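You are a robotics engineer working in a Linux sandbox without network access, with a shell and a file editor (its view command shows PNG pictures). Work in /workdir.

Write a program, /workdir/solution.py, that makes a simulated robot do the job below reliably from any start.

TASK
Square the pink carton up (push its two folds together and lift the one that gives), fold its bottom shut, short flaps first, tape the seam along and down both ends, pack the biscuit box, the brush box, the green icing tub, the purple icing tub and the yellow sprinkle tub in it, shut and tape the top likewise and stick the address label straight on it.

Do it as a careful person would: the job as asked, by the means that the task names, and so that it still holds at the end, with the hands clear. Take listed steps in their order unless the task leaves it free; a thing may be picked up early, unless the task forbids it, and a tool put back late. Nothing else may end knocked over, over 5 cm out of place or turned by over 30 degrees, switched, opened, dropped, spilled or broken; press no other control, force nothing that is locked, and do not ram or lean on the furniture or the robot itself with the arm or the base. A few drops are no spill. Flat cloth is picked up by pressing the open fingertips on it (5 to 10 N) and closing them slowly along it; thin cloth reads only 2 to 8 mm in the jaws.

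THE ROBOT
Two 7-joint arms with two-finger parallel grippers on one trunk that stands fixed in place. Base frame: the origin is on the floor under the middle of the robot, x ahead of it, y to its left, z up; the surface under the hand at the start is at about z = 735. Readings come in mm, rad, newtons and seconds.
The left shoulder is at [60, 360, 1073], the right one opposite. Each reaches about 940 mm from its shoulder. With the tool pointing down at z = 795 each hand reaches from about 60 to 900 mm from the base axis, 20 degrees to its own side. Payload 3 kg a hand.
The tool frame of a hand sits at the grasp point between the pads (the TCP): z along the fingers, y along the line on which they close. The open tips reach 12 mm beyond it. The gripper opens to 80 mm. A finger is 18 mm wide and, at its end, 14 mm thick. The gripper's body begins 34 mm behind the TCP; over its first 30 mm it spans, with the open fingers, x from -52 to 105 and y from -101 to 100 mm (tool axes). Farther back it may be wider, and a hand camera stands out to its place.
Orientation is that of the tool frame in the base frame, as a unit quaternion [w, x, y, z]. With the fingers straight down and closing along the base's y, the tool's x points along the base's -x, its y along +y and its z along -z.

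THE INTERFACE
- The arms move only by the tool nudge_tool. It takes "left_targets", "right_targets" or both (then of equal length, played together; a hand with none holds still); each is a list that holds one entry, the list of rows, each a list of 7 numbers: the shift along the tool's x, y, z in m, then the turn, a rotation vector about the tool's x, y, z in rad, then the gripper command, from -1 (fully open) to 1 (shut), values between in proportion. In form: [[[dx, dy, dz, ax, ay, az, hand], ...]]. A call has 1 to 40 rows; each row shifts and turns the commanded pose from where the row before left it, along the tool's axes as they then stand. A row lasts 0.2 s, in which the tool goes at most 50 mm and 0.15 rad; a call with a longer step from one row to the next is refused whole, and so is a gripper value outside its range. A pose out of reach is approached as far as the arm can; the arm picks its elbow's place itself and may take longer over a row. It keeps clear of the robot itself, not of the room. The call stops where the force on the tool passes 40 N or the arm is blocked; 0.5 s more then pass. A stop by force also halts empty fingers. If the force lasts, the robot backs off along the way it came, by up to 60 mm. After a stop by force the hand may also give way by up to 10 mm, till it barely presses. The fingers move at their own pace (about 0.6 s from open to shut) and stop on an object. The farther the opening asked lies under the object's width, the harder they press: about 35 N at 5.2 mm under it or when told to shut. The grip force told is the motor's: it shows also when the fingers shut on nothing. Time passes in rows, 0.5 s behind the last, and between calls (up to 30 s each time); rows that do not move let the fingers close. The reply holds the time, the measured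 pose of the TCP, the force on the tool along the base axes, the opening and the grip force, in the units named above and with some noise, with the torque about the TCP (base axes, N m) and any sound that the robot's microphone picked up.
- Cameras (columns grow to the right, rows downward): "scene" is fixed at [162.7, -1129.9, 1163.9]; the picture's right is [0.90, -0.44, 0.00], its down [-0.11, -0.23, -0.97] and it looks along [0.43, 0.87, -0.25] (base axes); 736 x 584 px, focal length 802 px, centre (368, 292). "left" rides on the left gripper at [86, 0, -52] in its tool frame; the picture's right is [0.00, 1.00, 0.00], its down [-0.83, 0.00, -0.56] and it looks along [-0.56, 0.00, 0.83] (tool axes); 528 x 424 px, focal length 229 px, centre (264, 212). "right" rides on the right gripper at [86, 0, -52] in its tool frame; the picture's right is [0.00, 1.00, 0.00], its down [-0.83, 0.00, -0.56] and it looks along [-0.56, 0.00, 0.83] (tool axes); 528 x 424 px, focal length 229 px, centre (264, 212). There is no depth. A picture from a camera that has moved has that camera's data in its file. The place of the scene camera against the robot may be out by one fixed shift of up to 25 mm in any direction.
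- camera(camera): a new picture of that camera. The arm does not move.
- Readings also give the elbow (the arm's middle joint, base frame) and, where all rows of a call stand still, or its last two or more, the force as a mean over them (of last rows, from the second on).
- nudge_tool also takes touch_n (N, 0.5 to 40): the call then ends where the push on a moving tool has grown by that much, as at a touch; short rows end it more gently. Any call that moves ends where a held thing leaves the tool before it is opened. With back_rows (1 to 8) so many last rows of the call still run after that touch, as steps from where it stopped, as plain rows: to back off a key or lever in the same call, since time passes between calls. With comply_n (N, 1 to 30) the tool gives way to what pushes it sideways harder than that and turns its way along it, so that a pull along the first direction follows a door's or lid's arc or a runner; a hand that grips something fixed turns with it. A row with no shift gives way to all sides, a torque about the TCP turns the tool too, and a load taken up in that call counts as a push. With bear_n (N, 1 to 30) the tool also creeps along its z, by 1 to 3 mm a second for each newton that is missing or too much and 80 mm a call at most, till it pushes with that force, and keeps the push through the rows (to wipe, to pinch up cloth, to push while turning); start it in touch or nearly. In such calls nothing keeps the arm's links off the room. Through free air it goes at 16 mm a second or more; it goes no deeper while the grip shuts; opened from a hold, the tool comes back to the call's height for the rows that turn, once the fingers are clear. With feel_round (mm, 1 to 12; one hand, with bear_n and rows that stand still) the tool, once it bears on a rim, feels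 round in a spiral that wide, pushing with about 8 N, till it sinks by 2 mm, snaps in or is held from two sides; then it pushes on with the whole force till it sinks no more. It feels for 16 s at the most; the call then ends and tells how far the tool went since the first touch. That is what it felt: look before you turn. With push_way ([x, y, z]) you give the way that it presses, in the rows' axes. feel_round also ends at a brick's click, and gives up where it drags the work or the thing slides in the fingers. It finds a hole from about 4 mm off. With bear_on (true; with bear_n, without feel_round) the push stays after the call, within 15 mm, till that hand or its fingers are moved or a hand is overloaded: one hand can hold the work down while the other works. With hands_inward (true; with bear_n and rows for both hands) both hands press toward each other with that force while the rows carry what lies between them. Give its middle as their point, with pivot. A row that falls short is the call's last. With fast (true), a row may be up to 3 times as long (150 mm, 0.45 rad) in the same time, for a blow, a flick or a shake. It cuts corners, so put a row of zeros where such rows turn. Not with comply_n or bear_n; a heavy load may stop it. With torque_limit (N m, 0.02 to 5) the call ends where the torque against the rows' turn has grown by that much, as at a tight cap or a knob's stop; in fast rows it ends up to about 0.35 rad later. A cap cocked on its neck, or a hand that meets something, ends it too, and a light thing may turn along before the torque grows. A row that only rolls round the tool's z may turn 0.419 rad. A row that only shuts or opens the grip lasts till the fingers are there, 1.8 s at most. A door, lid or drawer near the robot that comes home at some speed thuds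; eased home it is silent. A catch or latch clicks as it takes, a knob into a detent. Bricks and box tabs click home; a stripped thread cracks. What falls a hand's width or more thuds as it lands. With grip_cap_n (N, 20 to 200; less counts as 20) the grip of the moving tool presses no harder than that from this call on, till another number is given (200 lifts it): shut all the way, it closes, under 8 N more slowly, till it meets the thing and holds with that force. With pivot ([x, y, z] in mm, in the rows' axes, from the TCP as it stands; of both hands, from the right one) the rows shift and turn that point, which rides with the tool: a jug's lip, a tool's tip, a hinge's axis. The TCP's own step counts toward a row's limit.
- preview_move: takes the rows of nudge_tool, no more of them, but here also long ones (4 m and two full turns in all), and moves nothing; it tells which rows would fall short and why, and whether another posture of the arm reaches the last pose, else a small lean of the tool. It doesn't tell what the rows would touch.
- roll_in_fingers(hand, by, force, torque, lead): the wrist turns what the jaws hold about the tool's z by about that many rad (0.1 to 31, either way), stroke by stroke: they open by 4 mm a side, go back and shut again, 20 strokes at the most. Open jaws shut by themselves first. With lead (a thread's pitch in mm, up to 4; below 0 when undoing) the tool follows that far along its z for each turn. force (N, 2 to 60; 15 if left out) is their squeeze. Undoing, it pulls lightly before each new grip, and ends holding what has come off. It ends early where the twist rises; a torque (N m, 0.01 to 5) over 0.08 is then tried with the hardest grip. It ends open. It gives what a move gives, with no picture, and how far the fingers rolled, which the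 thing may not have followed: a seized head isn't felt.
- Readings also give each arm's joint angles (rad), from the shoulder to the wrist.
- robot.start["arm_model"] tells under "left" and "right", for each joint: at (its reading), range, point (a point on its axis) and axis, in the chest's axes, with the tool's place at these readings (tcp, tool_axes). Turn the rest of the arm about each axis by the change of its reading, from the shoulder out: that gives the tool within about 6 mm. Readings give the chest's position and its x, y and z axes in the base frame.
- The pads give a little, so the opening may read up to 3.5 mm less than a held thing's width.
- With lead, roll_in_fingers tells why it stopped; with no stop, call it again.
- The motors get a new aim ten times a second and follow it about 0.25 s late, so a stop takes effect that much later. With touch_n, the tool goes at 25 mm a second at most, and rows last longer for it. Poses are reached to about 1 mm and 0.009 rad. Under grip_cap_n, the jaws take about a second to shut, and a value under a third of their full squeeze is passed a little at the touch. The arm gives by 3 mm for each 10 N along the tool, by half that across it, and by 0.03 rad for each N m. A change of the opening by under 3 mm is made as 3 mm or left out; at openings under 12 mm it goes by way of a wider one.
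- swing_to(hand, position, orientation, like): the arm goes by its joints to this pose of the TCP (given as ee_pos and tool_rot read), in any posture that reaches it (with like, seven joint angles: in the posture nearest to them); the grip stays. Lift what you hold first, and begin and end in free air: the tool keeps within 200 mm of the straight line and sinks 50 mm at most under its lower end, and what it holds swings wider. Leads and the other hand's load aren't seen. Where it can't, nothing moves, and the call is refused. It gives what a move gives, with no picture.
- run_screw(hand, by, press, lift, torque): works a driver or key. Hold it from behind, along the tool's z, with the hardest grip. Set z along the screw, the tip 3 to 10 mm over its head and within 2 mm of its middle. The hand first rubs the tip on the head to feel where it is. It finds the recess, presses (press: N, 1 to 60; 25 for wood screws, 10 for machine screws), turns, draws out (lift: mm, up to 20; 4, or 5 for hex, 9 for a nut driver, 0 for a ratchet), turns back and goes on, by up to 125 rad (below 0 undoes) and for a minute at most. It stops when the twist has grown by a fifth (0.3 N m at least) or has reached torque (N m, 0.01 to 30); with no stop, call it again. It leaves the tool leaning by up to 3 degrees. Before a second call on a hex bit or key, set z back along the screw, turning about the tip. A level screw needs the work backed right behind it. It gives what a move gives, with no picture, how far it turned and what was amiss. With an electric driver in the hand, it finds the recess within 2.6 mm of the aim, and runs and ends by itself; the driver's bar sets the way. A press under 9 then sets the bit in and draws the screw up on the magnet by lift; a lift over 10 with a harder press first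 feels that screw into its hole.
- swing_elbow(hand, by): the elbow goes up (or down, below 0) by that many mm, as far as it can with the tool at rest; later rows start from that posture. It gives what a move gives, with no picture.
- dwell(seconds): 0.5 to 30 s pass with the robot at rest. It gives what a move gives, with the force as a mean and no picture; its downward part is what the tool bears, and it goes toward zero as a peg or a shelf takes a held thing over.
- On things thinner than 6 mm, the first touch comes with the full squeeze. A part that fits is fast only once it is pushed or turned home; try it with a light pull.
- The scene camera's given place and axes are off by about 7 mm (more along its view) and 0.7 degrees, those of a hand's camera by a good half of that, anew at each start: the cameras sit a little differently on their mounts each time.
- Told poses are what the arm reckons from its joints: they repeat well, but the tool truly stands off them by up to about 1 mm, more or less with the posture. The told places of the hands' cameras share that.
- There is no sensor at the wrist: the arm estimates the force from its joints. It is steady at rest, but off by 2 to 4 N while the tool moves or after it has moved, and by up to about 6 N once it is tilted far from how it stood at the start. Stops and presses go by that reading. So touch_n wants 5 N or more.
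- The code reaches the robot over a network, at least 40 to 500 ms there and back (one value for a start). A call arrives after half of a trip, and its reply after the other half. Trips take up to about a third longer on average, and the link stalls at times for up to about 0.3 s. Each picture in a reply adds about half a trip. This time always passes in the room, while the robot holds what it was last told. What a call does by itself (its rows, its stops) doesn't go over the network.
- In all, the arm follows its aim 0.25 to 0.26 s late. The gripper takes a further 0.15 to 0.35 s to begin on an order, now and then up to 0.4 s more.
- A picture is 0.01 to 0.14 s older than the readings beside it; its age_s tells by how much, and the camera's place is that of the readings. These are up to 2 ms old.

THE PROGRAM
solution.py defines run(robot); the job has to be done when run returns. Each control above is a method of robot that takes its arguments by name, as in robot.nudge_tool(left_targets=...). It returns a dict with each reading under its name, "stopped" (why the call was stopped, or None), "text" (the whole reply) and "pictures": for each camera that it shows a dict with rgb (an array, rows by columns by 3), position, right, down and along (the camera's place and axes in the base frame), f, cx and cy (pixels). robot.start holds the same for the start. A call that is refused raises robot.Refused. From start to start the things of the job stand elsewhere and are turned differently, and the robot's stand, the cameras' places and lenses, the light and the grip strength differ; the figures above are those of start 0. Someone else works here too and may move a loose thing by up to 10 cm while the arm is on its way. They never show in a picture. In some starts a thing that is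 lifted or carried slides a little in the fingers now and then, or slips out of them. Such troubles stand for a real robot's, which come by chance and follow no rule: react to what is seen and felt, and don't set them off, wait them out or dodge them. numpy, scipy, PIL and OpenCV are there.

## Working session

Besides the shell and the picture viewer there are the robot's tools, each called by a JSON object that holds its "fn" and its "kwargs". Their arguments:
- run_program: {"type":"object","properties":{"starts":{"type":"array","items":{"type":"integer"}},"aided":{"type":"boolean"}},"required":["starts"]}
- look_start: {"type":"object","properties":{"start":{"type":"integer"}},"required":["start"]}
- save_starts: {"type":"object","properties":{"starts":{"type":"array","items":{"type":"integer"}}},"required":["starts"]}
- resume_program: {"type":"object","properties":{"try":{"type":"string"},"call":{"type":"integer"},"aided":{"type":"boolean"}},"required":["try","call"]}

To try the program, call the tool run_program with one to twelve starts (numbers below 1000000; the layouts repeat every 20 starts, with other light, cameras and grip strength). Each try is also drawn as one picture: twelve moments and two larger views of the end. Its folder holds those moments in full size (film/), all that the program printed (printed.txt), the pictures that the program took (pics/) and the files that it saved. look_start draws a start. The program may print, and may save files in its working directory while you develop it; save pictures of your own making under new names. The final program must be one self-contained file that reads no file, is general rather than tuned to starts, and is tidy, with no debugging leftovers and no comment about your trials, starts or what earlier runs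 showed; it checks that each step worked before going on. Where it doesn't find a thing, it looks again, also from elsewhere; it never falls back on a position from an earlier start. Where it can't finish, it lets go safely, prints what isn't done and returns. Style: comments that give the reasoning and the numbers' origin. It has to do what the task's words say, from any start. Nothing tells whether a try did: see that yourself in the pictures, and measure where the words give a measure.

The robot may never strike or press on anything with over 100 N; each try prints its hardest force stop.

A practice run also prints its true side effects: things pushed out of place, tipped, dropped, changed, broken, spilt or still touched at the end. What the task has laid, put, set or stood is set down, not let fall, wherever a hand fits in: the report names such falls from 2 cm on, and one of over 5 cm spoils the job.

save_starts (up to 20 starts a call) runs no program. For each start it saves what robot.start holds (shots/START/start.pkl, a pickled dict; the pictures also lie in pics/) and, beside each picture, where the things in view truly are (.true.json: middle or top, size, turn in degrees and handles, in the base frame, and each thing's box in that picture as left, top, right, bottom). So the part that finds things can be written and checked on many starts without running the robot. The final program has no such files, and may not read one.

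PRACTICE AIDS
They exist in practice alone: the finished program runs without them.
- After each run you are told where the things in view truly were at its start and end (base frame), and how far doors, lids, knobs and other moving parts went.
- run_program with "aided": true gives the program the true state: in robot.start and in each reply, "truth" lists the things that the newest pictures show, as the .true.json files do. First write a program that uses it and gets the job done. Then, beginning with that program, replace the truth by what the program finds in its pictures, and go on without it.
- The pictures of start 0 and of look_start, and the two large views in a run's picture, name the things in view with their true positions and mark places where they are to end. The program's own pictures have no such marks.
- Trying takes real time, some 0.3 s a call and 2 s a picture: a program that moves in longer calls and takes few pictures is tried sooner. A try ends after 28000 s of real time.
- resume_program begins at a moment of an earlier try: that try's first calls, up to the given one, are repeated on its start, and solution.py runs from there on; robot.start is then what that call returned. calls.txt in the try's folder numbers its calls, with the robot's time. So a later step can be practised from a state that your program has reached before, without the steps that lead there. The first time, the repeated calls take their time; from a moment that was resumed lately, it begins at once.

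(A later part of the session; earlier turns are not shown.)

```bash
cd /workdir && cat src/c_things.py src/c_vision.py
```

```text
# ---------------------------------------------------------------- the things' shapes

TABLE = 735                      # height of the work top
LENGTH, WIDTH, WALL = 210, 150, 101      # the carton between its creases
FLAP, CARD = 75, 3
END = LENGTH / 2 + CARD          # from the carton's middle to the outside of an end wall
SIDES = ('left', 'right', 'far', 'near')   # the standing carton's flaps, as the robot sees them
# Length, width, height and colour of the goods, in the order of packing.
GOODS = {'green icing tub': (48, 48, 36, 'green'), 'purple icing tub': (48, 48, 36, 'purple'),
         'yellow sprinkle tub': (48, 48, 36, 'yellow'), 'biscuit box': (105, 52, 34, 'cream'),
         'brush box': (140, 34, 20, 'blue')}
LABEL_LENGTH, LABEL_WIDTH, FEEDER_TOP = 114, 76, TABLE + 75
TIP = 12.4                       # a fingertip's reach beyond the TCP; it is 18 wide


class Tube:
    """The carton lying on its front wall, flat or opened to the angle `theta`.

    `fold` is the middle of its left fold, `u` points to the right one and `v` toward the top flaps.
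    """

    def __init__(self, x, y, yaw, theta):
        self.fold, self.yaw, self.theta = vec(x, y, TABLE), yaw, theta
        self.u = vec(cosd(yaw), sind(yaw), 0)
        self.v = np.cross(Z, self.u)

    def numbers(self):
        return vec(*self.fold[:2], self.yaw, self.theta)

    def blocks(self):
        reach = LENGTH + WIDTH * cosd(self.theta)
        return [(*(self.fold + reach / 2 * self.u)[:2], self.yaw, max(reach, LENGTH) / 2 + CARD, WALL / 2 + FLAP,
                 TABLE + 2 * CARD + WIDTH * sind(self.theta), 0)]


class Box:
    """The standing carton.

    `rim` is the middle between the upper long creases, `s` points along the seam to the left and `f`
    across it, away from the robot. `skew` is how far the end walls are turned from square, and `flaps`
    tells how far each upper flap is folded in (0 upright, 90 shut), by the way it lies from the middle.
    """

    def __init__(self, x, y, yaw, upright, skew=0.0, flaps=(0, 0, 0, 0)):
        self.upright, self.skew, self.flaps = upright, skew, dict(zip(SIDES, flaps))
        self.rim = vec(x, y, TABLE + WALL + (CARD if upright else FLAP + 0.5))
        self.yaw = wrap(yaw - 90, 180) + 90
        self.s = vec(cosd(self.yaw), sind(self.yaw), 0)
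        self.f = np.cross(self.s, Z)
        self.top = self.rim + CARD * Z

    def numbers(self):
        return vec(*self.rim[:2], self.yaw, self.skew, *self.flaps.values())

    def foot(self, height):
        return vec(*self.rim[:2], TABLE + height)

    def blocks(self):
        def out(*sides):
            return max(CARD, *(-FLAP * sind(self.flaps[side]) for side in sides))

        top = self.rim[2] + max(CARD, *(FLAP * cosd(self.flaps[side]) + CARD for side in SIDES))
        return [(*self.rim[:2], self.yaw, LENGTH / 2 + out('left', 'right'), WIDTH / 2 + CARD, top, 0),
                (*self.rim[:2], self.yaw, END, WIDTH / 2 + out('far', 'near'), top, 0)]


def tip_pose(point, R, edge):
    """The pose that puts a fingertip's edge (+1: the one on the camera's side) on a point."""
    return point - R @ vec(9 * edge, 0, TIP), R


def leaning(out, lean):
    """Fingers down, the hand leaning by this much toward `out`, with its camera on that side."""
    return frame(-Z * cosd(lean) - out * sind(lean), out)


# ---------------------------------------------------------------- pictures

# Hue, how far it may stray, least and most saturation, and least brightness against the grey work top.
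COLOURS = {'pink': (343, 15, 0.11, 0.62, 0.12), 'red': (3, 8, 0.42, 1, 0.2), 'orange': (30, 11, 0.42, 1, 0.25),
           'yellow': (48, 8, 0.42, 1, 0.4), 'green': (109, 25, 0.25, 1, 0.25), 'blue': (218, 15, 0.28, 1, 0.3),
           'purple': (273, 20, 0.22, 1, 0.25), 'cream': (45, 17, 0.09, 0.5, 0.3), 'white': (0, 180, 0, 0.1, 1.25)}


def grid(xs, ys, z):
    x, y = np.meshgrid(xs, ys)
    return np.stack([x, y, np.full(x.shape, z)], -1)


def sample(image, at, outside=0):
    at = np.clip(at, -9999, 9999).astype(np.float32)
    return cv2.remap(image, at[..., 0], at[..., 1], cv2.INTER_LINEAR, borderValue=outside)


class View:
    """A picture, white-balanced on the work top, with the parts known that the robot itself hides.

    `mount` is how far the camera sits off its told place: a shift in mm and a turn in degrees, in its own axes.
    """

    def __init__(self, camera, picture, mount, balls, cast):
        self.camera, self.mount = camera, mount
        self.eye, self.axes = np.array(picture['position']), np.array([picture[k] for k in ('right', 'down', 'along')]).T
        self.f, self.centre = picture['f'], vec(picture['cx'], picture['cy']) - 0.5
        rgb = np.asarray(picture['rgb'], np.float32)
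        self.clear = np.ones(rgb.shape[:2], np.float32)
        self.clear[int(self.centre[1] + 0.78 * self.f):] = 0           # the gripper's body, in a hand's picture
        for at, depth, radius in zip(*self.project(balls[:, :3]), balls[:, 3]):
            # A ball off the axis is drawn out by the wide lens.
            wide = self.f * radius / max(depth, radius) * np.hypot(1, np.linalg.norm(at - self.centre) / self.f / 1.4)
            if depth > radius and np.abs(at).max() < 2000:
                cv2.circle(self.clear, tuple(map(int, at)), int(wide + 3), 0, -1)
        at = self.project(grid(np.arange(380, 760, 6), np.arange(-450, 450, 6), TABLE))[0]
        top = sample(rgb, at)[sample(self.clear, at) > 0.99]
        top = top[(top.min(1) > 45) & (top.max(1) < 250)]
        if cast is None:                               # a camera keeps its tint; only its exposure changes
            cast = np.median(top[np.ptp(top, axis=1) < 0.22 * top.max(1)], 0)
        greys = (top / cast)[np.ptp(top / cast, axis=1) < 0.07 * (top / cast).max(1)]
        self.cast = cast * (np.median(greys) if len(greys) > 200 else 1)
        self.burnt = 255 / self.cast.max()             # white is clipped, and has to stay white
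        self.rgb = np.minimum(rgb / self.cast, self.burnt).astype(np.float32)
        self.hsv = cv2.cvtColor(cv2.GaussianBlur(self.rgb, (0, 0), 0.7), cv2.COLOR_RGB2HSV)
        self.masks = {}

    def project(self, points, mount=None):
        mount = self.mount if mount is None else mount
        local = ((points - self.eye) @ self.axes - mount[:3]) @ Rotation.from_rotvec(np.radians(mount[3:])).as_matrix()
        return self.centre + self.f * local[..., :2] / np.maximum(local[..., 2:], 5), local[..., 2]

    def mask(self, colour):
        if colour not in self.masks:
            hue, stray, least, most, bright = COLOURS[colour]
            h, s, v = np.moveaxis(self.hsv, -1, 0)
            found = (np.abs(wrap(h - hue)) <= stray) & (s >= least) & (s <= most) & (v > min(bright, 0.92 * self.burnt))
            if colour == 'cream':                          # in strong light it fades to white
                found |= (s < least) & (v > min(1.4, 0.95 * self.burnt))
            # Closing covers the print on things.
            self.masks[colour] = cv2.morphologyEx(found.astype(np.float32), cv2.MORPH_CLOSE, np.ones((5, 5)))
        return self.masks[colour]

    def share(self, colour, points):
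        """How many of the points can be seen, and which share of those has the colour."""
        at = self.project(points.reshape(1, -1, 3))[0]
        seen = sample(self.clear, at) > 0.99
        return seen.sum(), sample(self.mask(colour), at)[seen].sum() / max(seen.sum(), 1)

    def draw(self, solids):
        """What convex solids cover of the picture; also their vertices' pixels and depths, and which make their hulls."""
        corners, depth = self.project(np.vstack(solids))
        corners = np.clip(corners, -3000, 3000).astype(np.float32)
        covered, hulls, first = np.zeros_like(self.clear), [], 0
        for solid in solids:
            hulls.append(first + cv2.convexHull(corners[first:first + len(solid)], returnPoints=False)[:, 0])
            cv2.fillConvexPoly(covered, np.rint(corners[hulls[-1]] * 16).astype(np.int32), 1, shift=4)
            first += len(solid)
        return covered, corners, depth, hulls

    def outline(self, solids, gap):
        """Points on the solids' outline: the two vertices that each lies between, how far along, and the normal."""
        (covered, corners, depth, hulls), edges = self.draw(solids), []
        for hull in hulls:
            for i, j in zip(hull, np.roll(hull, -1)):
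                run = corners[j] - corners[i]
                length = np.linalg.norm(run)
                if length > 1 and min(depth[i], depth[j]) > 20:
                    n = int(np.clip(length / 5, 1, 40))
                    edges += [(i, j, (k + 0.5) / n, run[1] / length, -run[0] / length) for k in range(n)]
        edges = np.array(edges).reshape(-1, 5)
        at = self.project(on_edges(solids, edges))[0][:, None] + edges[:, None, 3:] * vec(-gap, 0, 2.5, gap + 2)[:, None]
        if len(edges):
            keep = (sample(covered, at)[:, 2:].max(1) < 0.5) & (sample(self.clear, at).min(1) > 0.99)
            edges, at = edges[keep], at[keep]
        return edges, at[:, 1]

    def edges(self, colour, at, normals, reach):
        """How far along each normal the colour ends, in pixels; nan where it does not within `reach`."""
        wide = max(3, reach // 2)
        steps = np.arange(-reach - wide + 0.5, reach + wide)
        sums = np.cumsum(sample(self.mask(colour), at[:, None] + normals[:, None] * steps[:, None]), 1)
        sums = np.c_[np.zeros(len(at)), sums]
        fall = (2 * sums[:, wide:-wide] - sums[:, :-2 * wide] - sums[:, 2 * wide:]) / wide
        best = np.argmax(fall - 0.2 * np.abs(np.linspace(-1, 1, 2 * reach + 1)), 1)
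        found = best - reach
        # Blur is even-handed in the pixels' values, so the fine place is where half of their change is made.
        # Hue counts for more than brightness there, since shadows lie along edges.
        profile = sample(self.rgb, at[:, None] + normals[:, None] * (found[:, None] + np.arange(-3.5, 4))[..., None])
        profile -= profile[:, -2:].mean(1, keepdims=True)
        change = profile[:, :2].mean(1, keepdims=True)
        tint = change - 0.9 * change.mean(2, keepdims=True)
        fine = np.clip(np.sum(profile * tint, 2) / (np.sum(change * tint, 2) + 1e-6), 0, 1)[:, 1:-1].sum(1) - 3
        return np.where(fall[np.arange(len(at)), best] > 0.5, found + fine, np.nan)


def on_edges(solids, edges):
    corners, k = np.vstack(solids), edges[:, 2:3]
    return corners[edges[:, 0].astype(int)] * (1 - k) + corners[edges[:, 1].astype(int)] * k


def fit(views, shape, guess, doubt, reach=12, loose=None):
    """Moves a shape till its outline lies on the edges of its colour in all views.

    `shape(numbers, eye)` gives {colour: convex solids}; `doubt` is how far off each guessed number may be.
    `loose` tells the same of camera mounts that are to be fitted along. Returns the numbers, the share of
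    the visible outline that was met, and how many points that is.
    """
    loose, n = loose or {}, len(guess)
    mounts = {view.camera: view.mount for view in views if view.camera in loose}
    prior = np.concatenate([guess, *mounts.values()]).astype(float)
    doubt = np.concatenate([doubt, *(loose[camera] for camera in mounts)])
    x = prior.copy()

    def places(x, marks):
        """Where the outline's points lie along their normals, in pixels."""
        out = []
        for view, colour, edges in marks:
            mount = x[n:].reshape(-1, 6)[list(mounts).index(view.camera)] if view.camera in mounts else None
            out.append(np.sum(view.project(on_edges(shape(x[:n], view.eye)[colour], edges), mount)[0] * edges[:, 3:], 1))
        return np.concatenate(out)

    for span in [r for r in (30, 30, 20, 20, 12, 12, 7, 4, 3) if r <= reach]:
        marks, offsets = [], []
        for view in views:
            for colour, solids in shape(x[:n], view.eye).items():
                edges, at = view.outline(solids, min(span, 6))
                if len(edges):
                    marks.append((view, colour, edges))
                    offsets.append(view.edges(colour, at, edges[:, 3:], span))
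        if not marks:
            return x[:n], 0, 0
        offsets, here = np.concatenate(offsets), places(x, marks)
        found = np.isfinite(offsets)
        slopes = np.array([(places(x + 0.01 * step, marks) - here) / 0.01 for step in np.eye(len(x))]).T[found]
        move = np.zeros(len(x))
        for scale in span * vec(1, 0.5, 0.25, 0.25):
            # Neighbouring points share their errors, so each counts as if it were good to 2 pixels only.
            weights = 0.25 / (1 + ((offsets[found] - slopes @ move) / scale) ** 2) ** 2
            move = np.linalg.solve(slopes.T * weights @ slopes + np.diag(doubt ** -2),
                                   slopes.T * weights @ offsets[found] + (prior - x) / doubt ** 2)
        x += move
        for k, mount in enumerate(mounts.values()):
            mount[:] = x[n + 6 * k:n + 6 * k + 6]
    met = np.sum(np.abs(offsets[found] - slopes @ move) < 2)
    return x[:n], met / len(offsets), met


def grope(views, shape, guess, spans):
    """Shifts each number in turn, by up to its span at a time, so that the shape covers most pink and least else."""
    worth = [view.clear * (view.mask('pink') - 0.5) for view in views]

    def merit(numbers):
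        covers = sum(np.vdot(view.draw(shape(numbers, view.eye)['pink'])[0], pixels) for view, pixels in zip(views, worth))
        return covers - 200 * np.sum(np.abs(numbers - guess) / (spans + 1e-6))

    numbers = np.array(guess, float)
    for scale in (1, 1, 0.5, 0.25):
        for step in np.diag(spans)[spans > 0]:
            tries = numbers + scale * np.linspace(-1, 1, 7)[:, None] * step
            tries[:, 4:] = np.clip(tries[:, 4:], -80, 92)          # where flaps can be
            numbers = max(tries, key=merit)
    return numbers


def search(views, colour, z, length, width, yaws, count=3):
    """The likeliest (x, y, yaw) for a patch of this colour and size at this height, with none of it round about."""
    cell = max(3, width // 16)
    xs, ys = np.arange(180, 960, cell), np.arange(-640, 640, cell)
    votes, voters = 0, 0.5
    for view in views:
        at = view.project(grid(xs, ys, z))[0]
        seen = sample(view.clear, at)
        votes, voters = votes + seen * sample(view.mask(colour), at), voters + seen
    patch, scores = (votes / voters).astype(np.float32), []
    steps = np.arange(-(length // cell), length // cell + 1) * cell * 1.0
    for yaw in yaws:
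        along, across, _ = np.moveaxis(np.abs(grid(steps, steps, 0) @ rot(Z, yaw)), -1, 0)
        beyond = np.maximum(along - length / 2, across - width / 2)
        inside, around = beyond < 0, (beyond > 0) & (beyond < 6 * cell)
        scores.append(cv2.filter2D(patch, -1, inside / inside.sum() - around / around.sum()))
    scores, places = np.array(scores), []
    for _ in range(count):
        k, i, j = np.unravel_index(scores.argmax(), scores.shape)
        if scores[k, i, j] > 0.12:
            places.append(vec(xs[j], ys[i], yaws[k]))
        scores[:, max(i - 10, 0):i + 11, max(j - 10, 0):j + 11] = 0
    return places


# ---------------------------------------------------------------- shapes, as convex solids

def cuboid(place, length, width, low, high, ahead=0, aside=0):
    corners = [(ahead + i * length / 2, aside + j * width / 2, z) for i in (-1, 1) for j in (-1, 1) for z in (low, high)]
    return np.array(corners) @ rot(Z, place[2]).T + vec(*place[:2], TABLE)


def cylinder(place, radius, low, high, ahead=0, aside=0):
    ring = [(ahead + radius * cosd(a), aside + radius * sind(a), z) for a in range(0, 360, 10) for z in (low, high)]
    return np.array(ring) @ rot(Z, place[2]).T + vec(*place[:2], TABLE)


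def carton_faces(middle, along, across, axis, skew, ends, eye):
    """The faces of the carton's walls and flaps that are turned to the eye; the cut edges are not pink.

    `ends` gives, for the end that `axis` points to and for the other, the flaps' angles in the order of SIDES.
    The small allowances are measured from pictures: walls overlap at the corners, and slots part the flaps.
    """
    slant = across * cosd(skew) + along * sind(skew)
    walls = [(side * LENGTH / 2 * along, side * (along * cosd(skew) - across * sind(skew)), slant, WIDTH / 2, 48.7)
             for side in (1, -1)] + [(side * WIDTH / 2 * slant, side * across, along, LENGTH / 2, 52) for side in (1, -1)]
    faces = []

    def add(crease, run, half, normal):
        crease = crease + np.sign((eye - crease) @ normal) * normal
        faces.append(np.array([crease - half, crease + half, crease + half + run, crease - half + run]))

    for k, (at, out, way, half, hinge) in enumerate(walls):
        at = middle + at + CARD / 2 * out
        add(at - 52 * axis, 104 * axis, (half + 2.5) * way, out)
        for up, angles in zip((axis, -axis), ends):
            run, normal = up * cosd(angles[k]) - out * sind(angles[k]), out * cosd(angles[k]) + up * sind(angles[k])
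            add(at + hinge * up + out - normal, FLAP * run, (half - 1.8) * way, normal)
    return {'pink': faces}


def tube_shape(numbers, eye):
    tube = Tube(*numbers)
    middle = tube.fold + (LENGTH + WIDTH * cosd(tube.theta)) / 2 * tube.u + (CARD + WIDTH / 2 * sind(tube.theta)) * Z
    return carton_faces(middle, tube.u, Z, tube.v, 90 - tube.theta, np.zeros((2, 4)), eye)


def box_shape(upright):
    def shape(numbers, eye):
        box = Box(*numbers[:3], upright)
        return carton_faces(box.rim - (53.2 if upright else 51.1) * Z, box.s, box.f, Z, numbers[3], (numbers[4:], [90 * upright] * 4), eye)

    return shape


def goods_shape(name):
    length, width, height, colour = GOODS[name]
    if length == width:
        return lambda place, eye: {colour: [cylinder(place, 23.8, 0, 34.2)]}
    return lambda place, eye: {colour: [cuboid(place, length, width, 0, height)]}


def gun_shape(place, eye):
    """The handle, the hub and the roll of the lying tape gun."""
    return {'red': [cuboid(place, 128, 20.7, 15.3, 43.4, 6.5), cylinder(place, 35, 53, 53.7, 130.5, 27.2)],
            'orange': [cylinder(place, 53.2, 5, 54.2, 130.5, 27.2)]}


def label_shape(height):
    return lambda place, eye: {'white': [cuboid(place, LABEL_LENGTH, LABEL_WIDTH, height - TABLE, height - TABLE)]}
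```

```bash
cd /workdir && cat src/d_eyes.py src/e_stand.py src/f_flaps.py
```

```text
# ---------------------------------------------------------------- finding things

# How far the cameras may sit off their told places (mm, degrees), as the maker gives it.
MOUNT_DOUBT = {'scene': vec(12, 12, 12, 0.7, 0.7, 0.7), **dict.fromkeys(HANDS, vec(3, 3, 3, 0.35, 0.35, 0.35))}
FINGER_BALLS = ((6, 5, 11), (8, -5, 12), (13, -15, 13), (20, -25, 14), (26, -33, 14))      # outward, z, radius


def look(b, *cameras, loads=True):
    """New views; the arms are blanked out in them, and with `loads` what the hands hold."""
    views = []
    for camera in cameras or CAMERAS:
        picture, balls = b.call('camera', camera=camera)['pictures'][camera], []
        for hand, arm in b.arms.items():
            (p, R), half = b.pose(hand), b.get(hand, 'grip_width') / 2
            balls += [[*(p + R @ vec(0, side * (half + y), z)), r] for side in (1, -1) for y, z, r in FINGER_BALLS]
            whole = arm.balls(b.get(hand, 'joint angles'))
            balls += [*whole[:Arm.FINGERS]] * (hand != camera) + [*whole[Arm.LOAD:]] * loads
        views.append(View(camera, picture, b.mounts[camera], np.array(balls), b.casts.get(camera)))
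        b.casts[camera] = views[-1].cast
    return views


def best_fit(views, shape, guesses, doubt, least):
    """The numbers that explain most of the outline, from the guesses in turn; None if under `least` of it is met."""
    best, most = None, 0
    for guess in guesses:
        numbers, share, count = fit(views, shape, guess, doubt, 20)
        if share > least and count > 15 and share ** 2 * count > most:
            best, most = numbers, share ** 2 * count
            if share > 0.75:
                break
    return best


def find_carton(b, views):
    """Fits the carton, lying or standing, beginning with how it is thought to be. Returns False if it is not seen."""
    if b.box:
        shape, guess = box_shape(b.box.upright), b.box.numbers()
        free = guess[4:] < 85                          # shut flaps do not show in the outline
        doubt, spans = np.r_[30, 30, 10, 1.5, np.where(free, 15, 0.1)], np.r_[75, 75, 15, 0, 60 * free]
    else:
        shape, guess = tube_shape, b.tube and b.tube.numbers()
        doubt, spans = vec(30, 30, 10, 20), vec(75, 75, 15, 45)

    def guesses():
        if guess is not None:
            yield guess
            yield grope(views, shape, guess, spans * (np.arange(len(spans)) < 3))
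            yield grope(views, shape, guess, spans)
        if not b.box:
            for x, y, yaw in search(views, 'pink', TABLE + 6, LENGTH + WIDTH, WALL + 2 * FLAP, np.arange(-180, 0, 5), 1):
                yield vec(x - 180 * cosd(yaw), y - 180 * sind(yaw), yaw, 2)

    # Before the cameras' mounts are known, the views disagree by several pixels.
    numbers = best_fit(views, shape, guesses(), doubt, 0.5 if b.lessons else 0.25)
    if numbers is None:
        return False
    if 0 < b.lessons < 7 and len(views) == 3 and (b.box or numbers[3] > 80):
        # The opened carton has depth, so the first looks at it tell more of the mounts than the flat one did.
        numbers = fit(views, shape, numbers, doubt, 7, {camera: 0.3 * MOUNT_DOUBT[camera] for camera in CAMERAS})[0]
        b.lessons += 1
    if b.box:
        b.box = Box(*numbers[:3], b.box.upright, numbers[3], numbers[4:])
    else:
        b.tube = Tube(*numbers[:3], max(numbers[3], 2))
    b.blocks['carton'] = (b.box or b.tube).blocks()
    return True


def see_carton(b, *cameras):
    """The carton as it is now. Where it is not as it was thought to be, it may still be moving: then look once more."""
    for _ in range(4):
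        before = (b.box or b.tube).numbers()
        if not find_carton(b, look(b, *cameras)):
            raise Trouble('the carton is not seen')
        if np.hypot(*((b.box or b.tube).numbers() - before)[:2]) < 10:
            break
    return b.box or b.tube


def sought(name):
    """A loose thing's shape, then the colour, height, length and width of the patch by which it is first found."""
    if name == 'tape gun':
        return gun_shape, 'red', TABLE + 43, 128, 24
    if name == 'label':
        return label_shape(FEEDER_TOP), 'white', FEEDER_TOP, LABEL_LENGTH, LABEL_WIDTH
    length, width, height, colour = GOODS[name]
    return goods_shape(name), colour, TABLE + height, length, width


def note(b, name, place):
    def block(ahead, aside, *size):
        return *(place[:2] + rot(Z, place[2])[:2, :2] @ vec(ahead, aside)), place[2], *size

    b.places[name] = place
    if name == 'tape gun':                             # handle, roll and head
        b.blocks[name] = [block(10, 0, 70, 14, TABLE + 45, 5), block(133, 27, 53, 53, TABLE + 58, 53),
                          block(215, -15, 33, 30, TABLE + 58, 10)]
    elif name == 'label':                              # with its feeder
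        b.blocks[name] = [block(14, 0, 71, 60, FEEDER_TOP, 0)]
    else:
        length, width, height, _ = GOODS[name]
        b.blocks[name] = [block(0, 0, length / 2, width / 2, TABLE + height, width / 2 * (length == width))]


def find(b, name, views):
    """Fits a loose thing, where it was or else wherever its colour shows. Gun and label point away from the robot."""
    shape, colour, height, length, width = sought(name)

    def guesses():
        if name in b.places:
            yield b.places[name]
        yield from search(views, colour, height, length, width, np.arange(-90, 90, 8) if length > width else [0])

    # Pale patches abound, so they have to fit better.
    place = best_fit(views, shape, guesses(), vec(30, 30, 20), 0.62 if colour in ('cream', 'white') else 0.45)
    if place is not None:
        note(b, name, place)
    return place is not None


def close_in(b, hand, name, way_for):
    """Comes down by all but the last pose of the thing's way, looking from each. Returns the way as it is then."""
    for stage in range(len(way_for(b.places[name])) - 1):
        for _ in range(3):
            before = b.places[name]
            b.move(hand, way_for(before)[stage], step=30)
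            if not find(b, name, look(b, hand)):
                raise Trouble(f'the {name} is not seen')
            off = np.hypot(*(b.places[name] - before)[:2])
            if off > 20:
                raise Trouble(f'the {name} has been moved')
            if off < 6:
                break
    return way_for(b.places[name])


def see_held(b, hand, *cameras):
    """How far the held thing has slid between the pads, as `slid` takes it."""
    name, place, grip = b.held[hand]
    views, (p, R) = look(b, *cameras, loads=False), b.pose(hand)

    def shape(slide, eye):
        q, Q = slid(grip, slide)
        return {colour: [(solid - q) @ Q @ R.T + p for solid in solids]
                for colour, solids in sought(name)[0](place, eye).items()}

    slide = best_fit(views, shape, [np.zeros(3), vec(0, 0, 8), vec(0, 0, -8)], vec(5, 3, 5), 0.45)
    return np.zeros(3) if slide is None else slide


def viewpoints(b):
    """Both hands' poses for looking the work over; the first two are turned so that errors of the mounts show."""
    x, y = b.blocks['carton'][0][:2] if 'carton' in b.blocks else (HOME['left'][0][0], 0)
    lift = 0 if b.lessons == 0 else 70
    for ahead, aside, z, turn in ((-20, 190, 1040, 70), (90, 190, 1010, -35), (130, 250, 1100, 0), (-60, 380, 1100, 30)):
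        yield {hand: [(vec(np.clip(x + ahead, 430, 730), np.clip(y + side * aside, -430, 400), z + lift),
                       rot(Z, -side * turn) @ DOWN)] for hand, side in zip(HANDS, (1, -1))}


def learn_mounts(b, views):
    """Finds how the cameras really sit, from the one flat carton that all the views have to agree on."""
    numbers, share, _ = fit(views, tube_shape, b.tube.numbers() * vec(1, 1, 1, 0) + vec(0, 0, 0, 2), vec(30, 30, 10, 0.01),
                            20, MOUNT_DOUBT)
    if share < 0.72:
        b.mounts = {camera: np.zeros(6) for camera in CAMERAS}
        raise Trouble('the pictures of the carton do not agree')
    b.tube, b.lessons = Tube(*numbers), 1
    b.edge = (b.tube.fold + 180 * b.tube.u)[0] - 150       # the work top reaches at least as near as the flat carton


def survey(b):
    """Finds the carton and all that stands about it, from as many places as that takes."""
    b.home()
    views = look(b)
    missing = ['carton', *(name for name in (*GOODS, 'tape gun', 'label') if name not in b.packed)]
    if find_carton(b, views):
        missing.remove('carton')
    for k, ways in enumerate([*viewpoints(b), None]):
        if b.lessons or k >= 2:
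            if 'carton' in missing and find_carton(b, views):
                missing.remove('carton')
            if not b.lessons and 'carton' not in missing:
                learn_mounts(b, views)
            missing = [name for name in missing if name == 'carton' or not find(b, name, views)]
        if not missing or not ways:
            break
        b.ready(ways)
        views += look(b, *HANDS)
    # A thing that is only hidden now is looked at anyway before it is taken.
    if unseen := [name for name in missing if name not in b.places]:
        raise Trouble('not found: ' + ', '.join(unseen))


# ---------------------------------------------------------------- squaring the carton up

BENT = 134                       # the wall creases spring back by some 44 degrees, so they go that far past square


def square_ways(tube):
    """Both hands' poses that open the lying tube and bend it past square, by stages.

    The left fingers stop the left fold. The pad of the right hand's outer finger sits in the right fold and
    leads it on its arc. From square on, its press holds the tube on the table, and the left hand makes way.
    """
    u, start = tube.u, tube.theta
    hand = rot(tube.v, 4) @ frame(-Z, -tube.v)             # 4 degrees keep the inner finger just off the top wall

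    def place(theta, along, up):
        # The tube slides right as it opens, so that it stays within the room that it took when flat.
        return tube.fold + (along + min(140 * (cosd(start) - cosd(theta)), 80 * cosd(start))) * u + up * Z

    def stop(theta, gap):
        # From 57 degrees on the wall meets the back of the hand, 39 mm ahead of the fingers and 64 mm above the fold.
        along = min(-CARD * sind(theta), (64 * cosd(theta) - CARD) / sind(theta) - 39)
        return tip_pose(place(theta, along - gap, 2.7), leaning(-u, 3), -1)

    def lead(theta, gap, press):
        # Only a push on the upper layer opens the flat carton, so the fingertip begins 1.5 mm above the hinge.
        up = CARD + 0.5 + WIDTH * sind(theta) + np.interp(theta, (20, 45), (1.5, 0)) - press
        return place(theta, LENGTH + WIDTH * cosd(theta) + gap, up) - hand @ vec(0, -40, TIP), hand

    def squeezed(theta):
        # The arms give about 1 mm for each newton of squeeze between them, and 1 mm for 3 N of press.
        overlap = np.interp(theta, (6, 25, 45), (9, 7, 4))
        return stop(theta, -overlap), lead(theta, -overlap, np.interp(theta, (45, 85), (0, 5)))

    rising = np.r_[start + np.arange(0, 6, 2), np.linspace(start + 8, 93, 12)] if start < 80 else [start, max(start, 93)]
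    over = np.linspace(rising[-1], BENT, 7)
    held, aside = lead(rising[-1], -2, 5), shifted(stop(87, 60), 200 * Z)
    stages = {'down': [[shifted(pose, rise * Z) for pose in (stop(start, 10), lead(start, 9, 0))] for rise in (170, 50, 0)],
              'raise': [squeezed(a) for a in rising],
              'leave': [(shifted(stop(rising[-1], 12), 60 * Z), held), (aside, held)],
              'bend': [(aside, lead(a, -1, np.interp(a, (100, BENT), (5, 1.5)))) for a in over],
              'ease': [(aside, lead(a, 0, 1.5)) for a in (*over[-2:0:-1], 91)],
              'away': [(aside, lead(91, 0, -8)), (aside, lead(91, 10, -90))]}
    return {name: paired(moments) for name, moments in stages.items()}


def outline(corners):
    """Small balls along the sides of a polygon."""
    return np.array([[*(p + (q - p) * k), 3] for p, q in zip(corners, np.roll(corners, 1, 0)) for k in np.arange(0, 1, 0.05)])


def room_for(b, flat):
    """The least gap that the squaring hands, and the flat carton itself, leave to the things about."""
    stages = square_ways(flat)
    hands = np.vstack([hand_balls([stages['down'][hand][-1], *stages['raise'][hand][::3]], opening)
                       for hand, opening in zip(HANDS, (50, 80))])
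    card = outline([flat.fold + 10 * Z + i * flat.u + j * flat.v for i, j in ((0, 126), (0, -126), (360, -126), (360, 126))])
    return min(gap_to_blocks(hands, b.clutter()), gap_to_blocks(card, b.clutter()) + 8)


def make_room(b, flat):
    """Slides the flat carton a little under two fingertips where the hands would not fit beside its folds; tells if it did."""
    def moved(dx, dy, turn):
        x, y, _ = flat.fold + 180 * flat.u + vec(dx, dy, 0) - 180 * rot(Z, turn) @ flat.u
        return Tube(x, y, flat.yaw + turn, flat.theta)

    if flat.theta > 8 or room_for(b, flat) > 6:
        return False
    moves = [vec(dx, dy, turn) for dx in (0, -20, -35, -50) for dy in range(-45, 46, 15) for turn in (0, -6, 6, -12, 12)]
    goal = moved(*max(moves, key=lambda m: min(room_for(b, moved(*m)), 12) - np.linalg.norm(m * vec(1, 1, 2)) / 15))
    if room_for(b, goal) < room_for(b, flat) + 3:
        return False
    start, end = ((tube.fold + 180 * tube.u + (6 + TIP) * Z, frame(-Z, -tube.v)) for tube in (flat, goal))
    hand = 'left' if start[0][1] > 0 else 'right'
    b.ready({hand: [shifted(start, 200 * Z), start, end]}, 80)
    b.drag(hand, start, end)
    b.tube = goal
    b.home()
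    see_carton(b)
    return True


def open_tube(b):
    for _ in range(3):                                     # the fingertips may slip on the card
        if not make_room(b, b.tube):
            break
    b.jaws('left', 50, still=0)
    b.jaws('right', 80, still=0)
    b.ready(joined(square_ways(b.tube)))
    for stage in (1, 2):
        before, tube = b.tube, see_carton(b)
        if np.linalg.norm(tube.fold - before.fold) > 20:
            raise Trouble('the carton has been moved')
        stages = square_ways(tube)
        if b.go(part(stages['down'], 1, stage + 1), **({'step': 5, 'touch_n': 10} if stage == 2 else {})):
            raise Trouble('a hand meets something beside the carton')
    b.tube = Tube(*(tube.fold + 80 * cosd(tube.theta) * tube.u)[:2], tube.yaw, 89)
    for name, step in (('raise', 6), ('leave', 30), ('bend', 8), ('ease', 10), ('away', 30)):
        b.go(stages[name], step=step, still=3)
        if name == 'bend':
            b.dwell(4)                                     # a crease takes its set only with time


def square_up(b):
    if b.tube.theta < 83 or b.tube.theta > 95:
        open_tube(b)
    if not 83 <= see_carton(b).theta <= 95:
        raise Trouble('the carton does not stay square')


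# ---------------------------------------------------------------- folding flaps
# Card springs back by some 50 degrees at a flap's crease, so each flap is bent that far past where it is to stay.

def on_flap(crease, out, angle, radius, lean, edge=-1, off=0):
    """A fingertip's edge on a flap that is folded in by `angle`, `radius` from its crease and `off` above it."""
    point = crease - out * (radius * sind(angle) - off * cosd(angle)) + Z * (radius * cosd(angle) + off * sind(angle))
    return tip_pose(point, leaning(out, lean), edge)


def raising(crease, out, lean, angle):
    """The side of the fingers meets the edge of a flap that stands at `angle` and brings it upright."""
    def at(a, off):
        return tip_pose(crease - out * (FLAP * sind(a) - off) + Z * (FLAP * cosd(a) - 12), leaning(out, lean), -1)

    return [at(angle, 16), *(at(a, 1) for a in np.linspace(angle, 0, 5)[:4])]


def from_above(hand, way, rise, out=np.zeros(3)):
    """The way with two poses put before it: one to swing to, clear of the other hand, and one right above it."""
    aside = Y * (60 if hand == 'left' else -60)
    return [shifted(way[0], Z * rise + out + aside), shifted(way[0], Z * rise), *way]


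def long_sides(box):
    """Hand, flap, crease and way out for the long flaps.

    Each hand stands 38 mm to its own side, so that the arms pass each other. Its open fingers (47 mm to
    either side) still straddle the middle, so the two pushes do not spin the carton.
    """
    return [(hand, flap, box.rim + side * (WIDTH / 2 * box.f + 38 * box.s), side * box.f)
            for hand, flap, side in zip(HANDS, SIDES[2:], (1, -1))]


def short_sides(box):
    """The same for the short flaps, which hinge 3.5 mm lower."""
    return [(hand, hand, box.rim + out * LENGTH / 2 - 3.5 * Z, out) for hand, out in zip(HANDS, (box.s, -box.s))]


def begin(b, ways_for, jaws):
    """Brings the hands to the flaps, after a last look from above them. Returns the ways for the carton as seen."""
    b.ready(ways_for(b.box), jaws)
    before = b.box
    if np.linalg.norm(see_carton(b).rim - before.rim) > 30:
        raise Trouble('the carton has been moved')
    ways = ways_for(b.box)
    b.go(part(ways, 1, 3), step=15)
    return ways


def splay(b, sides):
    """Bends two flaps out of the way. For packing they go farther, and are held there so that they stay low."""
    most, flaps = 118 if b.box.upright else 100, [flap for _, flap, _, _ in sides(b.box)]

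    def ways_for(box):
        return {hand: from_above(hand, [on_flap(crease, out, a, 60, 12, 1) for a in
                                        (max(1.3 * box.flaps[flap], 0) + 8, *np.linspace(-10, -most, 10))], 60, 50 * out)
                for hand, flap, crease, out in sides(box)}

    if max(b.box.flaps[flap] for flap in flaps) < 65 - most:
        return
    ways = begin(b, ways_for, 80 if sides is long_sides else 0)
    b.box.flaps.update(dict.fromkeys(flaps, 49 - most))
    b.go(part(ways, 3), step=10)
    if b.box.upright:
        b.dwell(3)
    b.go({hand: [*way[:5:-1], shifted(way[6], 130 * Z)] for hand, way in ways.items()}, step=20)
    box = see_carton(b)
    if max(box.flaps[flap] for flap in flaps) > 65 - most:
        raise Trouble('a flap does not stay out of the way')


def fold_short(b):
    def ways_for(box):
        ways = {}
        for hand, flap, crease, out in short_sides(box):
            way = raising(crease, out, 12, min(box.flaps[flap] - 4, 0))
            way += [on_flap(crease, out, a, r, 12, -1, 1) for a, r in ((0, 70), (15, 69), (30, 67), (45, 64), (60, 61), (77, 58))]
            # Past level, the tip's other edge takes over nearer the crease, and the hand comes upright to clear the rim.
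            way += [on_flap(crease, out, a, r, lean, 1) for a, r, lean in
                    ((90, 40, 12), (105, 39, 10), (120, 39, 7), (132, 39, 4), (142, 40, 2), (151, 40, 0), (159, 39.5, 0))]
            ways[hand] = from_above(hand, way, 60)
        return ways

    ways = begin(b, ways_for, 50)
    b.go(part(ways, 3, 11), step=6)
    b.box.flaps.update({flap: max(b.box.flaps[flap], 45) for flap in HANDS})
    ways = ways_for(see_carton(b))                         # raising the flaps may have slid the light carton
    b.box.flaps.update(dict.fromkeys(HANDS, 92))
    b.go(part(ways, 11), step=6)
    b.dwell(8)
    b.go({hand: [*way[-2:-8:-1], shifted(way[-7], 120 * Z)] for hand, way in ways.items()}, step=10)


def fold_long(b):
    """Presses the long flaps down on the short ones. They come up again to about 40 degrees till they are taped."""
    def ways_for(box):
        ways = {}
        for hand, flap, crease, out in long_sides(box):
            way = raising(crease, out, 0, min(box.flaps[flap] - 4, 0))
            way += [on_flap(crease, out, a, r, lean, -1, 2) for a, r, lean in
                    ((10, 56, 2), (20, 54, 5), (35, 50, 9), (50, 46, 13), (65, 42, 16), (74, 40, 16))]
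            ways[hand] = from_above(hand, way + [on_flap(crease, out, 92, 25, 18, 1, 2)], 110)
        return ways

    ways = begin(b, ways_for, 80)
    b.go(part(ways, 3, 7), step=6)
    # The folds take a few newtons; much more means that a short flap stands proud and a long one jams on its edge.
    touched = b.go(part(ways, 7), step=5, touch_n=16)
    if touched and max(np.linalg.norm(b.aim[hand][0] - way[-1][0]) for hand, way in ways.items()) > 6:
        b.box.flaps.update(far=0, near=0)
        b.go({hand: [way[7], shifted(way[7], 120 * Z)] for hand, way in ways.items()}, step=10)
        raise Trouble('a long flap jams on a short one')
    b.dwell(8)
    b.box.flaps.update(far=40, near=40)
    b.go({hand: [*way[12:9:-1], shifted(way[10], 120 * Z)] for hand, way in ways.items()}, step=10)


def folded(box):
    return min(box.flaps['left'], box.flaps['right']) > 80 and min(box.flaps['far'], box.flaps['near']) > 24


def shut(b):
    if folded(b.box):
        return
    splay(b, long_sides)                                   # upright, they would stand in the way of the hands' bodies
    fold_short(b)
    fold_long(b)
    b.home()
    if not folded(see_carton(b)):
        raise Trouble('the flaps do not stay folded')


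def open_out(b):
    splay(b, long_sides)
    splay(b, short_sides)
```

```bash
cd /workdir && cat src/g_carry.py src/h_tape.py
```

```text
# ---------------------------------------------------------------- moving the carton

def footprint(box):
    return outline([box.foot(15) + END * i * box.s + 78 * j * box.f for i, j in ((1, 1), (1, -1), (-1, -1), (-1, 1))])


def work_place(b, upright):
    """Square to the robot, near where both arms work best, with room for the hands in all that is still to come."""
    peeling = hand_balls(peel_way(b.places['label'])[1:3], 50)

    def merit(box):
        hands = clasp(box.foot(76), 90, 0, 14)
        if not upright:
            hands += clasp(box.top - 75 * Z, 90, 180, 14) + clasp(box.foot(146) + 37 * box.f, 90, 30, 14)
        room = min(gap_to_blocks(footprint(box), b.clutter()) - 10, gap_to_blocks(hand_balls(hands, 80), b.clutter()),
                   gap_to_blocks(taping_balls(box), b.blocks['label']), gap_to_blocks(peeling, box.blocks()) if upright else 15)
        return min(room, 15) - np.hypot(box.rim[0] - 510, 1.5 * (box.rim[1] + 45)) / 15

    return max((Box(x, y, 90, upright, 0, [90] * 4) for x in range(440, 640, 10) for y in range(-95, 6, 10) if x > b.edge + 80),
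               key=merit)


def clasp(middle, yaw, roll, gap, pitch=7):
    """Both hands with their fingertips flat on the end walls, `gap` off them; at roll 0 the cameras are up.

    Only the tips' flat ends have grip on card, so the hands slope by no more than 7 degrees while they hold.
    """
    s, pitch = vec(cosd(yaw), sind(yaw), 0), pitch * cosd(roll)
    poses = []
    for out in (s, -s):
        up = rot(s, roll) @ Z
        R = frame(-out * cosd(pitch) - up * sind(pitch), up)
        poses.append((middle + out * (END + gap + 9 * sind(abs(pitch))) - R[:, 2] * TIP, R))
    return poses


def roll_ways(start, end):
    """Clasps the carton, lifts it, rolls it and sets it down; start and end are (middle, yaw, roll) of the clasp."""
    def at(place, rise, gap, pitch=7):
        return clasp(place[0] + rise * Z, *place[1:], gap, pitch)

    # 5 mm of overlap a side presses with some 15 N; at 965 mm the corners swing clear of the goods.
    rolling = [[a + (b - a) * k for a, b in zip(start, end)] for k in np.linspace(0, 1, 11)]
    stages = {'near': [at(start, 190, 50, 25), at(start, 0, 14)], 'press': [at(start, 0, -5), at(start, 15, -5)],
              'roll': [at(place, 965 - place[0][2], -5) for place in rolling] + [at(end, 12, -5)],
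              'set': [at(end, 0, -5), at(end, 0, 14)], 'away': [at(end, 210, 50, 25)]}
    return {name: paired(moments) for name, moments in stages.items()}


def roll_carton(b, choices_for, goal, opening):
    """Takes the carton to the goal by the best of the ways that `choices_for` makes for it as it is seen."""
    def merit(stages):
        room = min(gap_to_blocks(hand_balls(way, opening), b.clutter()) for way in joined(stages).values())
        return min(b.score(joined(stages)), 0.15) + min(room, 15) / 100

    choices = choices_for(b.box or b.tube)
    best = max(range(len(choices)), key=lambda k: merit(choices[k]))
    b.ready(joined(choices[best]), opening)
    stages = choices_for(see_carton(b))[best]
    b.go(stages['near'], step=30, turn=0.12)
    b.go(stages['press'], step=5)
    try:
        b.go(stages['roll'], step=25, turn=0.12)
    except Trouble:                                        # it is not left in the air: back the way it came
        ways = joined(stages)
        reached = min(range(2, 16), key=lambda k: steps_between(b.aim['left'], ways['left'][k], 1, 0.005))
        b.go({hand: way[max(reached - 1, 2):0:-1] for hand, way in ways.items()}, step=10, turn=0.08)
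        raise
    b.box = Box(*goal.numbers()[:3], goal.upright)
    b.go(stages['set'], step=4)
    b.go(stages['away'], step=35, turn=0.12)
    see_carton(b)


def upend(b):
    """Stands the squared tube bottom up.

    The clasp is high and 20 mm toward the bottom flaps, which keeps the hands above the goods at both ends.
    """
    def choice(tube, up, roll):
        start = tube.fold + (LENGTH / 2 + (up - CARD) * cosd(tube.theta)) * tube.u - 20 * tube.v + up * Z
        end = goal.foot(FLAP + WALL / 2 + 21) + (up - CARD - WIDTH / 2) * goal.f
        return roll_ways((start, tube.yaw + 180, roll), (end, goal.yaw, roll + 90))

    def choices_for(tube):
        return [choice(tube, up, roll) for up in (115, 127) for roll in (-90, -60, -45, -30, -135, -180)]

    if not b.box:
        goal = work_place(b, False)
        roll_carton(b, choices_for, goal, 20)


def turn_over(b):
    def choices_for(box):
        return [roll_ways((box.top - 75 * Z, box.yaw, -180), (goal.foot(76), goal.yaw, 0))]

    if not b.box.upright:
        goal = work_place(b, True)
        roll_carton(b, choices_for, goal, 80)


def shove(b, goal):
    """Slides the open carton to the goal, with two fingers against a wall from inside; they also square it to the robot."""
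    for axis, half in (('f', WIDTH / 2), ('s', LENGTH / 2)):
        def to_go(box):
            return (goal.rim - box.rim) @ getattr(box, axis) * getattr(box, axis)

        def way_for(box):
            out = unit(to_go(box))
            R = frame(-Z, -rot(Z, goal.yaw - box.yaw) @ out)
            start = box.rim - 11 * Z + (half - 9) * out
            end = start + to_go(box) - 8 * out
            return [(p, R) for p in (start - 12 * out + 120 * Z, start - 12 * out, end + 8 * out, end, end + 120 * Z)]

        if np.linalg.norm(to_go(b.box)) > 12:
            hand = max(HANDS, key=lambda hand: b.score({hand: way_for(b.box)}, alone=True))
            b.park(other(hand))
            b.ready({hand: way_for(b.box)}, 80)
            way = way_for(see_carton(b))
            b.move(hand, *way[:2], step=20)
            b.box.rim = b.box.rim + to_go(b.box)
            b.move(hand, *way[2:4], step=8)
            b.move(hand, way[4])
            see_carton(b)


# ---------------------------------------------------------------- taping
# The gun's axes: origin in the middle of the handle, x toward the roller, y toward the blade's side.

GUN_GRIP, GUN_ROLLER, HANDLE_WIDTH = vec(55, 0, 0), vec(235.7, -30.1, 0), 22
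GUN_TO_TOOL = rot(Y, -17) @ DOWN       # held near the roll, to spare the grip; the lean keeps the hand's body off it
GUN_BALLS = np.array([[*((vec(x, y, 0) - GUN_GRIP) @ GUN_TO_TOOL), r]
                      for x, y, r in ((-45, 0, 22), (-5, 0, 22), (133, 27, 58), (215, -15, 40))])
NEAR, TOP, FAR = 4, 10, 76             # how far the handle leads on the right end wall, the top and the left end wall


def gun_way(place):
    axes = rot(Z, place[2])
    pose = vec(*place[:2], TABLE + 29) + axes @ GUN_GRIP, axes @ GUN_TO_TOOL
    return [shifted(pose, Z * rise) for rise in (250, 120, 55, 0)]


def take_gun(b):
    b.ready({'right': gun_way(b.places['tape gun'])}, 50)
    way = close_in(b, 'right', 'tape gun', lambda place: gun_way(place)[1:])
    b.move('right', way[1], shifted(way[2], 30 * Z), step=15)
    if b.move('right', way[2], step=5, still=2, touch_n=10):
        raise Trouble('the fingers meet something beside the handle')
    b.take('right', 'tape gun', HANDLE_WIDTH, GUN_BALLS)
    if b.gun_place is None:
        b.gun_place = b.places['tape gun']
    b.shift('right', 20 * Z, step=4)
    b.shift('right', 230 * Z, step=25)


def gun_slide(b):
    if not b.grips('right', HANDLE_WIDTH):
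        b.let_go('right', 50)
        raise Trouble('the tape gun has slipped out of the hand')
    return see_held(b, 'right', 'scene', 'left')


def put_gun_back(b):
    place = b.gun_place
    b.park('left')
    b.ready({'right': gun_way(place)})
    slide = gun_slide(b)
    way = [slid(pose, slide) for pose in gun_way(place)]
    b.move('right', way[1], shifted(way[3], 30 * Z), step=20)
    b.move('right', shifted(way[3], 2 * Z), step=3, still=2, touch_n=12)
    b.let_go('right', 50)
    note(b, 'tape gun', place)
    b.gun_place = None
    b.move('right', way[1], step=10)
    b.move('right', way[0])


def rolling(box, along, up, lean, pry=0):
    """The hand's pose with the roller's middle at this place from the top's middle; the handle leads by `lean`.

    With `pry` the hand is turned on by that much about its grip. The gun then twists in the jaws, which makes a
    soft spring: a straight push of the stiff arm would shove the light carton away.
    """
    x, y = -box.s * sind(lean) - Z * cosd(lean), Z * sind(lean) - box.s * cosd(lean)
    axes = np.column_stack([x, y, np.cross(x, y)])
    return box.top + box.s * along + Z * up + axes @ (GUN_GRIP - GUN_ROLLER), axes @ rot(Z, -pry) @ GUN_TO_TOOL


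def taping_balls(box):
    """The hand and the gun where they come lowest, at the left end wall."""
    way = [rolling(box, *place) for place in ((115, -50, FAR), (117, -48, 55), (160, -48, 45))]
    return np.vstack([hand_balls(way, HANDLE_WIDTH), *(np.c_[p + GUN_BALLS[:, :3] @ R.T, GUN_BALLS[:, 3]] for p, R in way)])


class Strip:
    """One strip of tape: up the right end wall, along the seam and down the left end wall.

    The roller's radius is 13 mm, so it touches the top at up = 13 and the end walls at along = 121.
    Tape is heard to rip off the roll once it sticks, and to snap when the blade cuts it.
    """

    COURSE = ((-170, 130, 0), (-150, -50, NEAR), (-118, -50, NEAR, 6), (-118, -10, NEAR, 16), (-118, 20, NEAR),
              (-95, 20, TOP), (10, 13, TOP), (100, 13, TOP), (98, 15, FAR), (125, 0, FAR), (115, -50, FAR),
              (117, -48, 36), (160, -48, 45), (160, 45, 35))           # in the rough, for choosing postures

    def __init__(self, b):
        self.b, self.slide, self.place = b, np.zeros(3), vec(*self.COURSE[0], 0)

    def course(self, start=0, stop=None):
        return [slid(rolling(self.b.box, *place), self.slide) for place in self.COURSE[start:stop]]

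    def go(self, *places, **how):
        """Moves through the places (along, up, lean, pry), turning about the roller on the way."""
        way = []
        for place in places:
            place, last = np.r_[place, 0][:4], self.place
            n = int(np.abs(place - last)[2:].max() / 4) + 1
            way += [slid(rolling(self.b.box, *(last + (place - last) * k / n)), self.slide) for k in range(1, n + 1)]
            self.place = place
        self.b.move('right', *way, **how)

    def press(self, along, up, most):
        """Presses the roller on in steps of 1.5 mm till the tape takes."""
        self.b.heard.clear()
        for _ in range(int(most / 1.5)):
            self.go(self.place + 1.5 * vec(along, up, 0, 0), step=1.5, still=2)
            if self.b.heard['rip']:
                break

    def hold_flaps(self):
        """The left fingers straddle the seam and press both flaps down, with some 10 N, then lean out of the gun's way.

        Steep flaps stand as far apart as the fingers. So the hand comes down rolled and off the middle, to get
        the near finger behind its flap first, and then swerves to do the same for the far one.
        """
        def way_for(box):
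            off = max(51 - FLAP * sind(min(box.flaps['far'], box.flaps['near']) - 2), 0)
            return [tip_pose(box.top + 82 * box.s + across * box.f + up * Z, rot(box.s, roll) @ leaning(box.s, lean), 1)
                    for across, up, roll, lean in ((0, 173, 0, 10), (-off, 100, -18, 10), (-off, 66, -18, 10),
                                                   (off, 55, -18, 10), (off / 2, 38, 0, 10), (0, 23, 0, 10),
                                                   (0, -5, 0, 10), (0, -7, 0, 30), (0, -7, 0, 58))]

        b = self.b
        b.ready({'left': way_for(b.box) + way_for(b.box)[-1:] * 6, 'right': self.course(0, 1) * 9 + self.course(1, 7)},
                80, stay=('right',))
        box = see_carton(b, 'scene', 'left')
        way = way_for(box)
        b.move('left', way[1])
        b.move('left', *way[2:7], step=5, turn=0.08, still=2)
        b.move('left', *way[7:], turn=0.08)
        # Seen from the side, flaps that still stand show against the hand behind them.
        scene, = look(b, 'scene')
        above = box.top + grid(np.arange(10, 81, 10), (-45, 45), 35) @ rot(Z, box.yaw).T
        if sample(scene.mask('pink'), scene.project(above)[0]).mean() > 0.4:
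            b.move('left', *way[7:5:-1], way[1], step=10, turn=0.08)
            raise Trouble('a flap has slipped past the fingers')
        box.flaps.update(far=90, near=90)
        b.jaws('left', 56)

    def up_right_wall(self):
        self.go((-170, 130, 0), (-150, -50, NEAR), step=20)
        self.slide = gun_slide(self.b)
        self.go((-150, -50, NEAR), (-126, -50, NEAR), step=5, still=3)
        for pry in (1, 2, 3, 4, 6):
            self.go((-121, -50, NEAR, pry), step=3, turn=0.03, still=2)
        for up, pry in ((-40, 7), (-30, 8), (-20, 8.5), (-10, 9)):
            self.go((-121, up, NEAR, pry), step=3, still=2)
        self.go((-123, -10, NEAR), (-126, -8, NEAR), (-124, 20, NEAR), step=4, turn=0.08, still=3)

    def along_seam(self):
        b = self.b
        find_carton(b, look(b, 'scene', 'left'))           # the roller may have pushed it along
        self.go((-100, 20, TOP), step=4, turn=0.08, still=3)
        self.press(0, -1, 12)
        level = self.place[1] - 1
        for along in (-70, -40, 10):
            self.go((along, level, TOP), step=5, still=3)
        b.shift('left', 30 * Z + 20 * b.box.s, step=5)     # by now the tape holds the flaps down
        b.shift('left', 100 * Z + 150 * b.box.s + 100 * X, step=30)
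        b.park('left')
        for along in (50, 100):
            self.go((along, level, TOP), step=5, still=3)
        self.go((100, 22, TOP), (98, 24, FAR), step=14, still=3)

    def down_left_wall(self):
        """The left hand bears on the far flap meanwhile, so that the roller has something to press against."""
        b = self.b
        find_carton(b, look(b, 'scene', 'left'))
        box = b.box
        bearing = tip_pose(box.top + 62 * box.f - 10 * box.s - 10 * Z, leaning(box.f * cosd(20) + box.s * sind(20), 20), 1)
        way = [shifted(bearing, 110 * Z + 40 * box.f), shifted(bearing, 25 * Z), bearing]
        b.ready({'left': way + [bearing] * 4 + way[:1], 'right': self.course(8, 9) * 3 + self.course(9, 13) + self.course(12, 13)},
                80, stay=('right',))
        b.move('left', way[1], step=15)
        b.move('left', bearing, step=3, still=2)
        find_carton(b, look(b, 'scene', 'left'))
        self.go((120, 22, FAR), (130, 6, FAR), (130, -7, FAR), step=3, still=3)
        self.press(-1, 0, 18)
        wall = self.place[0]
        for up in (-18, -28, -38, -48):
            self.go((self.place[0] - 0.5, up, FAR), step=3, still=3)
        self.cut(wall - 3)
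        self.go((135, -48, 45), (160, -48, 45), step=8, still=3)
        b.move('left', way[0], step=15)
        b.park('left')
        self.go((160, 45, 35), (100, 80, 25), (-190, 130, 0), step=20)

    def cut(self, along):
        """Rocks the gun back about its roller till the blade meets the tape."""
        self.b.heard.clear()
        for lean in (70, 60, 50, 45, 42, 39, 36, 33, 30, 27, 24):
            self.go((along, -48, lean), step=8, still=3)
            if self.b.heard['snap']:
                break

    def lay(self):
        self.b.park('left')
        self.b.ready({'right': self.course()}, alone=True)
        self.hold_flaps()
        self.up_right_wall()
        self.along_seam()
        self.down_left_wall()


def taped(b):
    """Whether tape is seen all along the seam and down both end walls. Glare may hide it from one of the cameras."""
    b.home()
    views = look(b)
    if not find_carton(b, views):
        raise Trouble('the carton is not seen')
    box, (scene, left, right) = b.box, views
    seam, down = box.top + np.arange(-100, 101, 5)[:, None] * box.s, box.top - np.arange(5, 35, 3)[:, None] * Z
    return all(max(view.share('orange', points)[1] for view in facing) > 0.7 for points, facing in
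               ((seam, views), (down - END * box.s, (scene, right)), (down + END * box.s, (left,))))


def seal(b):
    if 'right' in b.held:
        put_gun_back(b)
    if b.box.flaps['far'] > 85 and taped(b):
        return
    take_gun(b)
    Strip(b).lay()
    put_gun_back(b)
    if not taped(b):
        raise Trouble('the tape does not run along the seam and down both ends')
```

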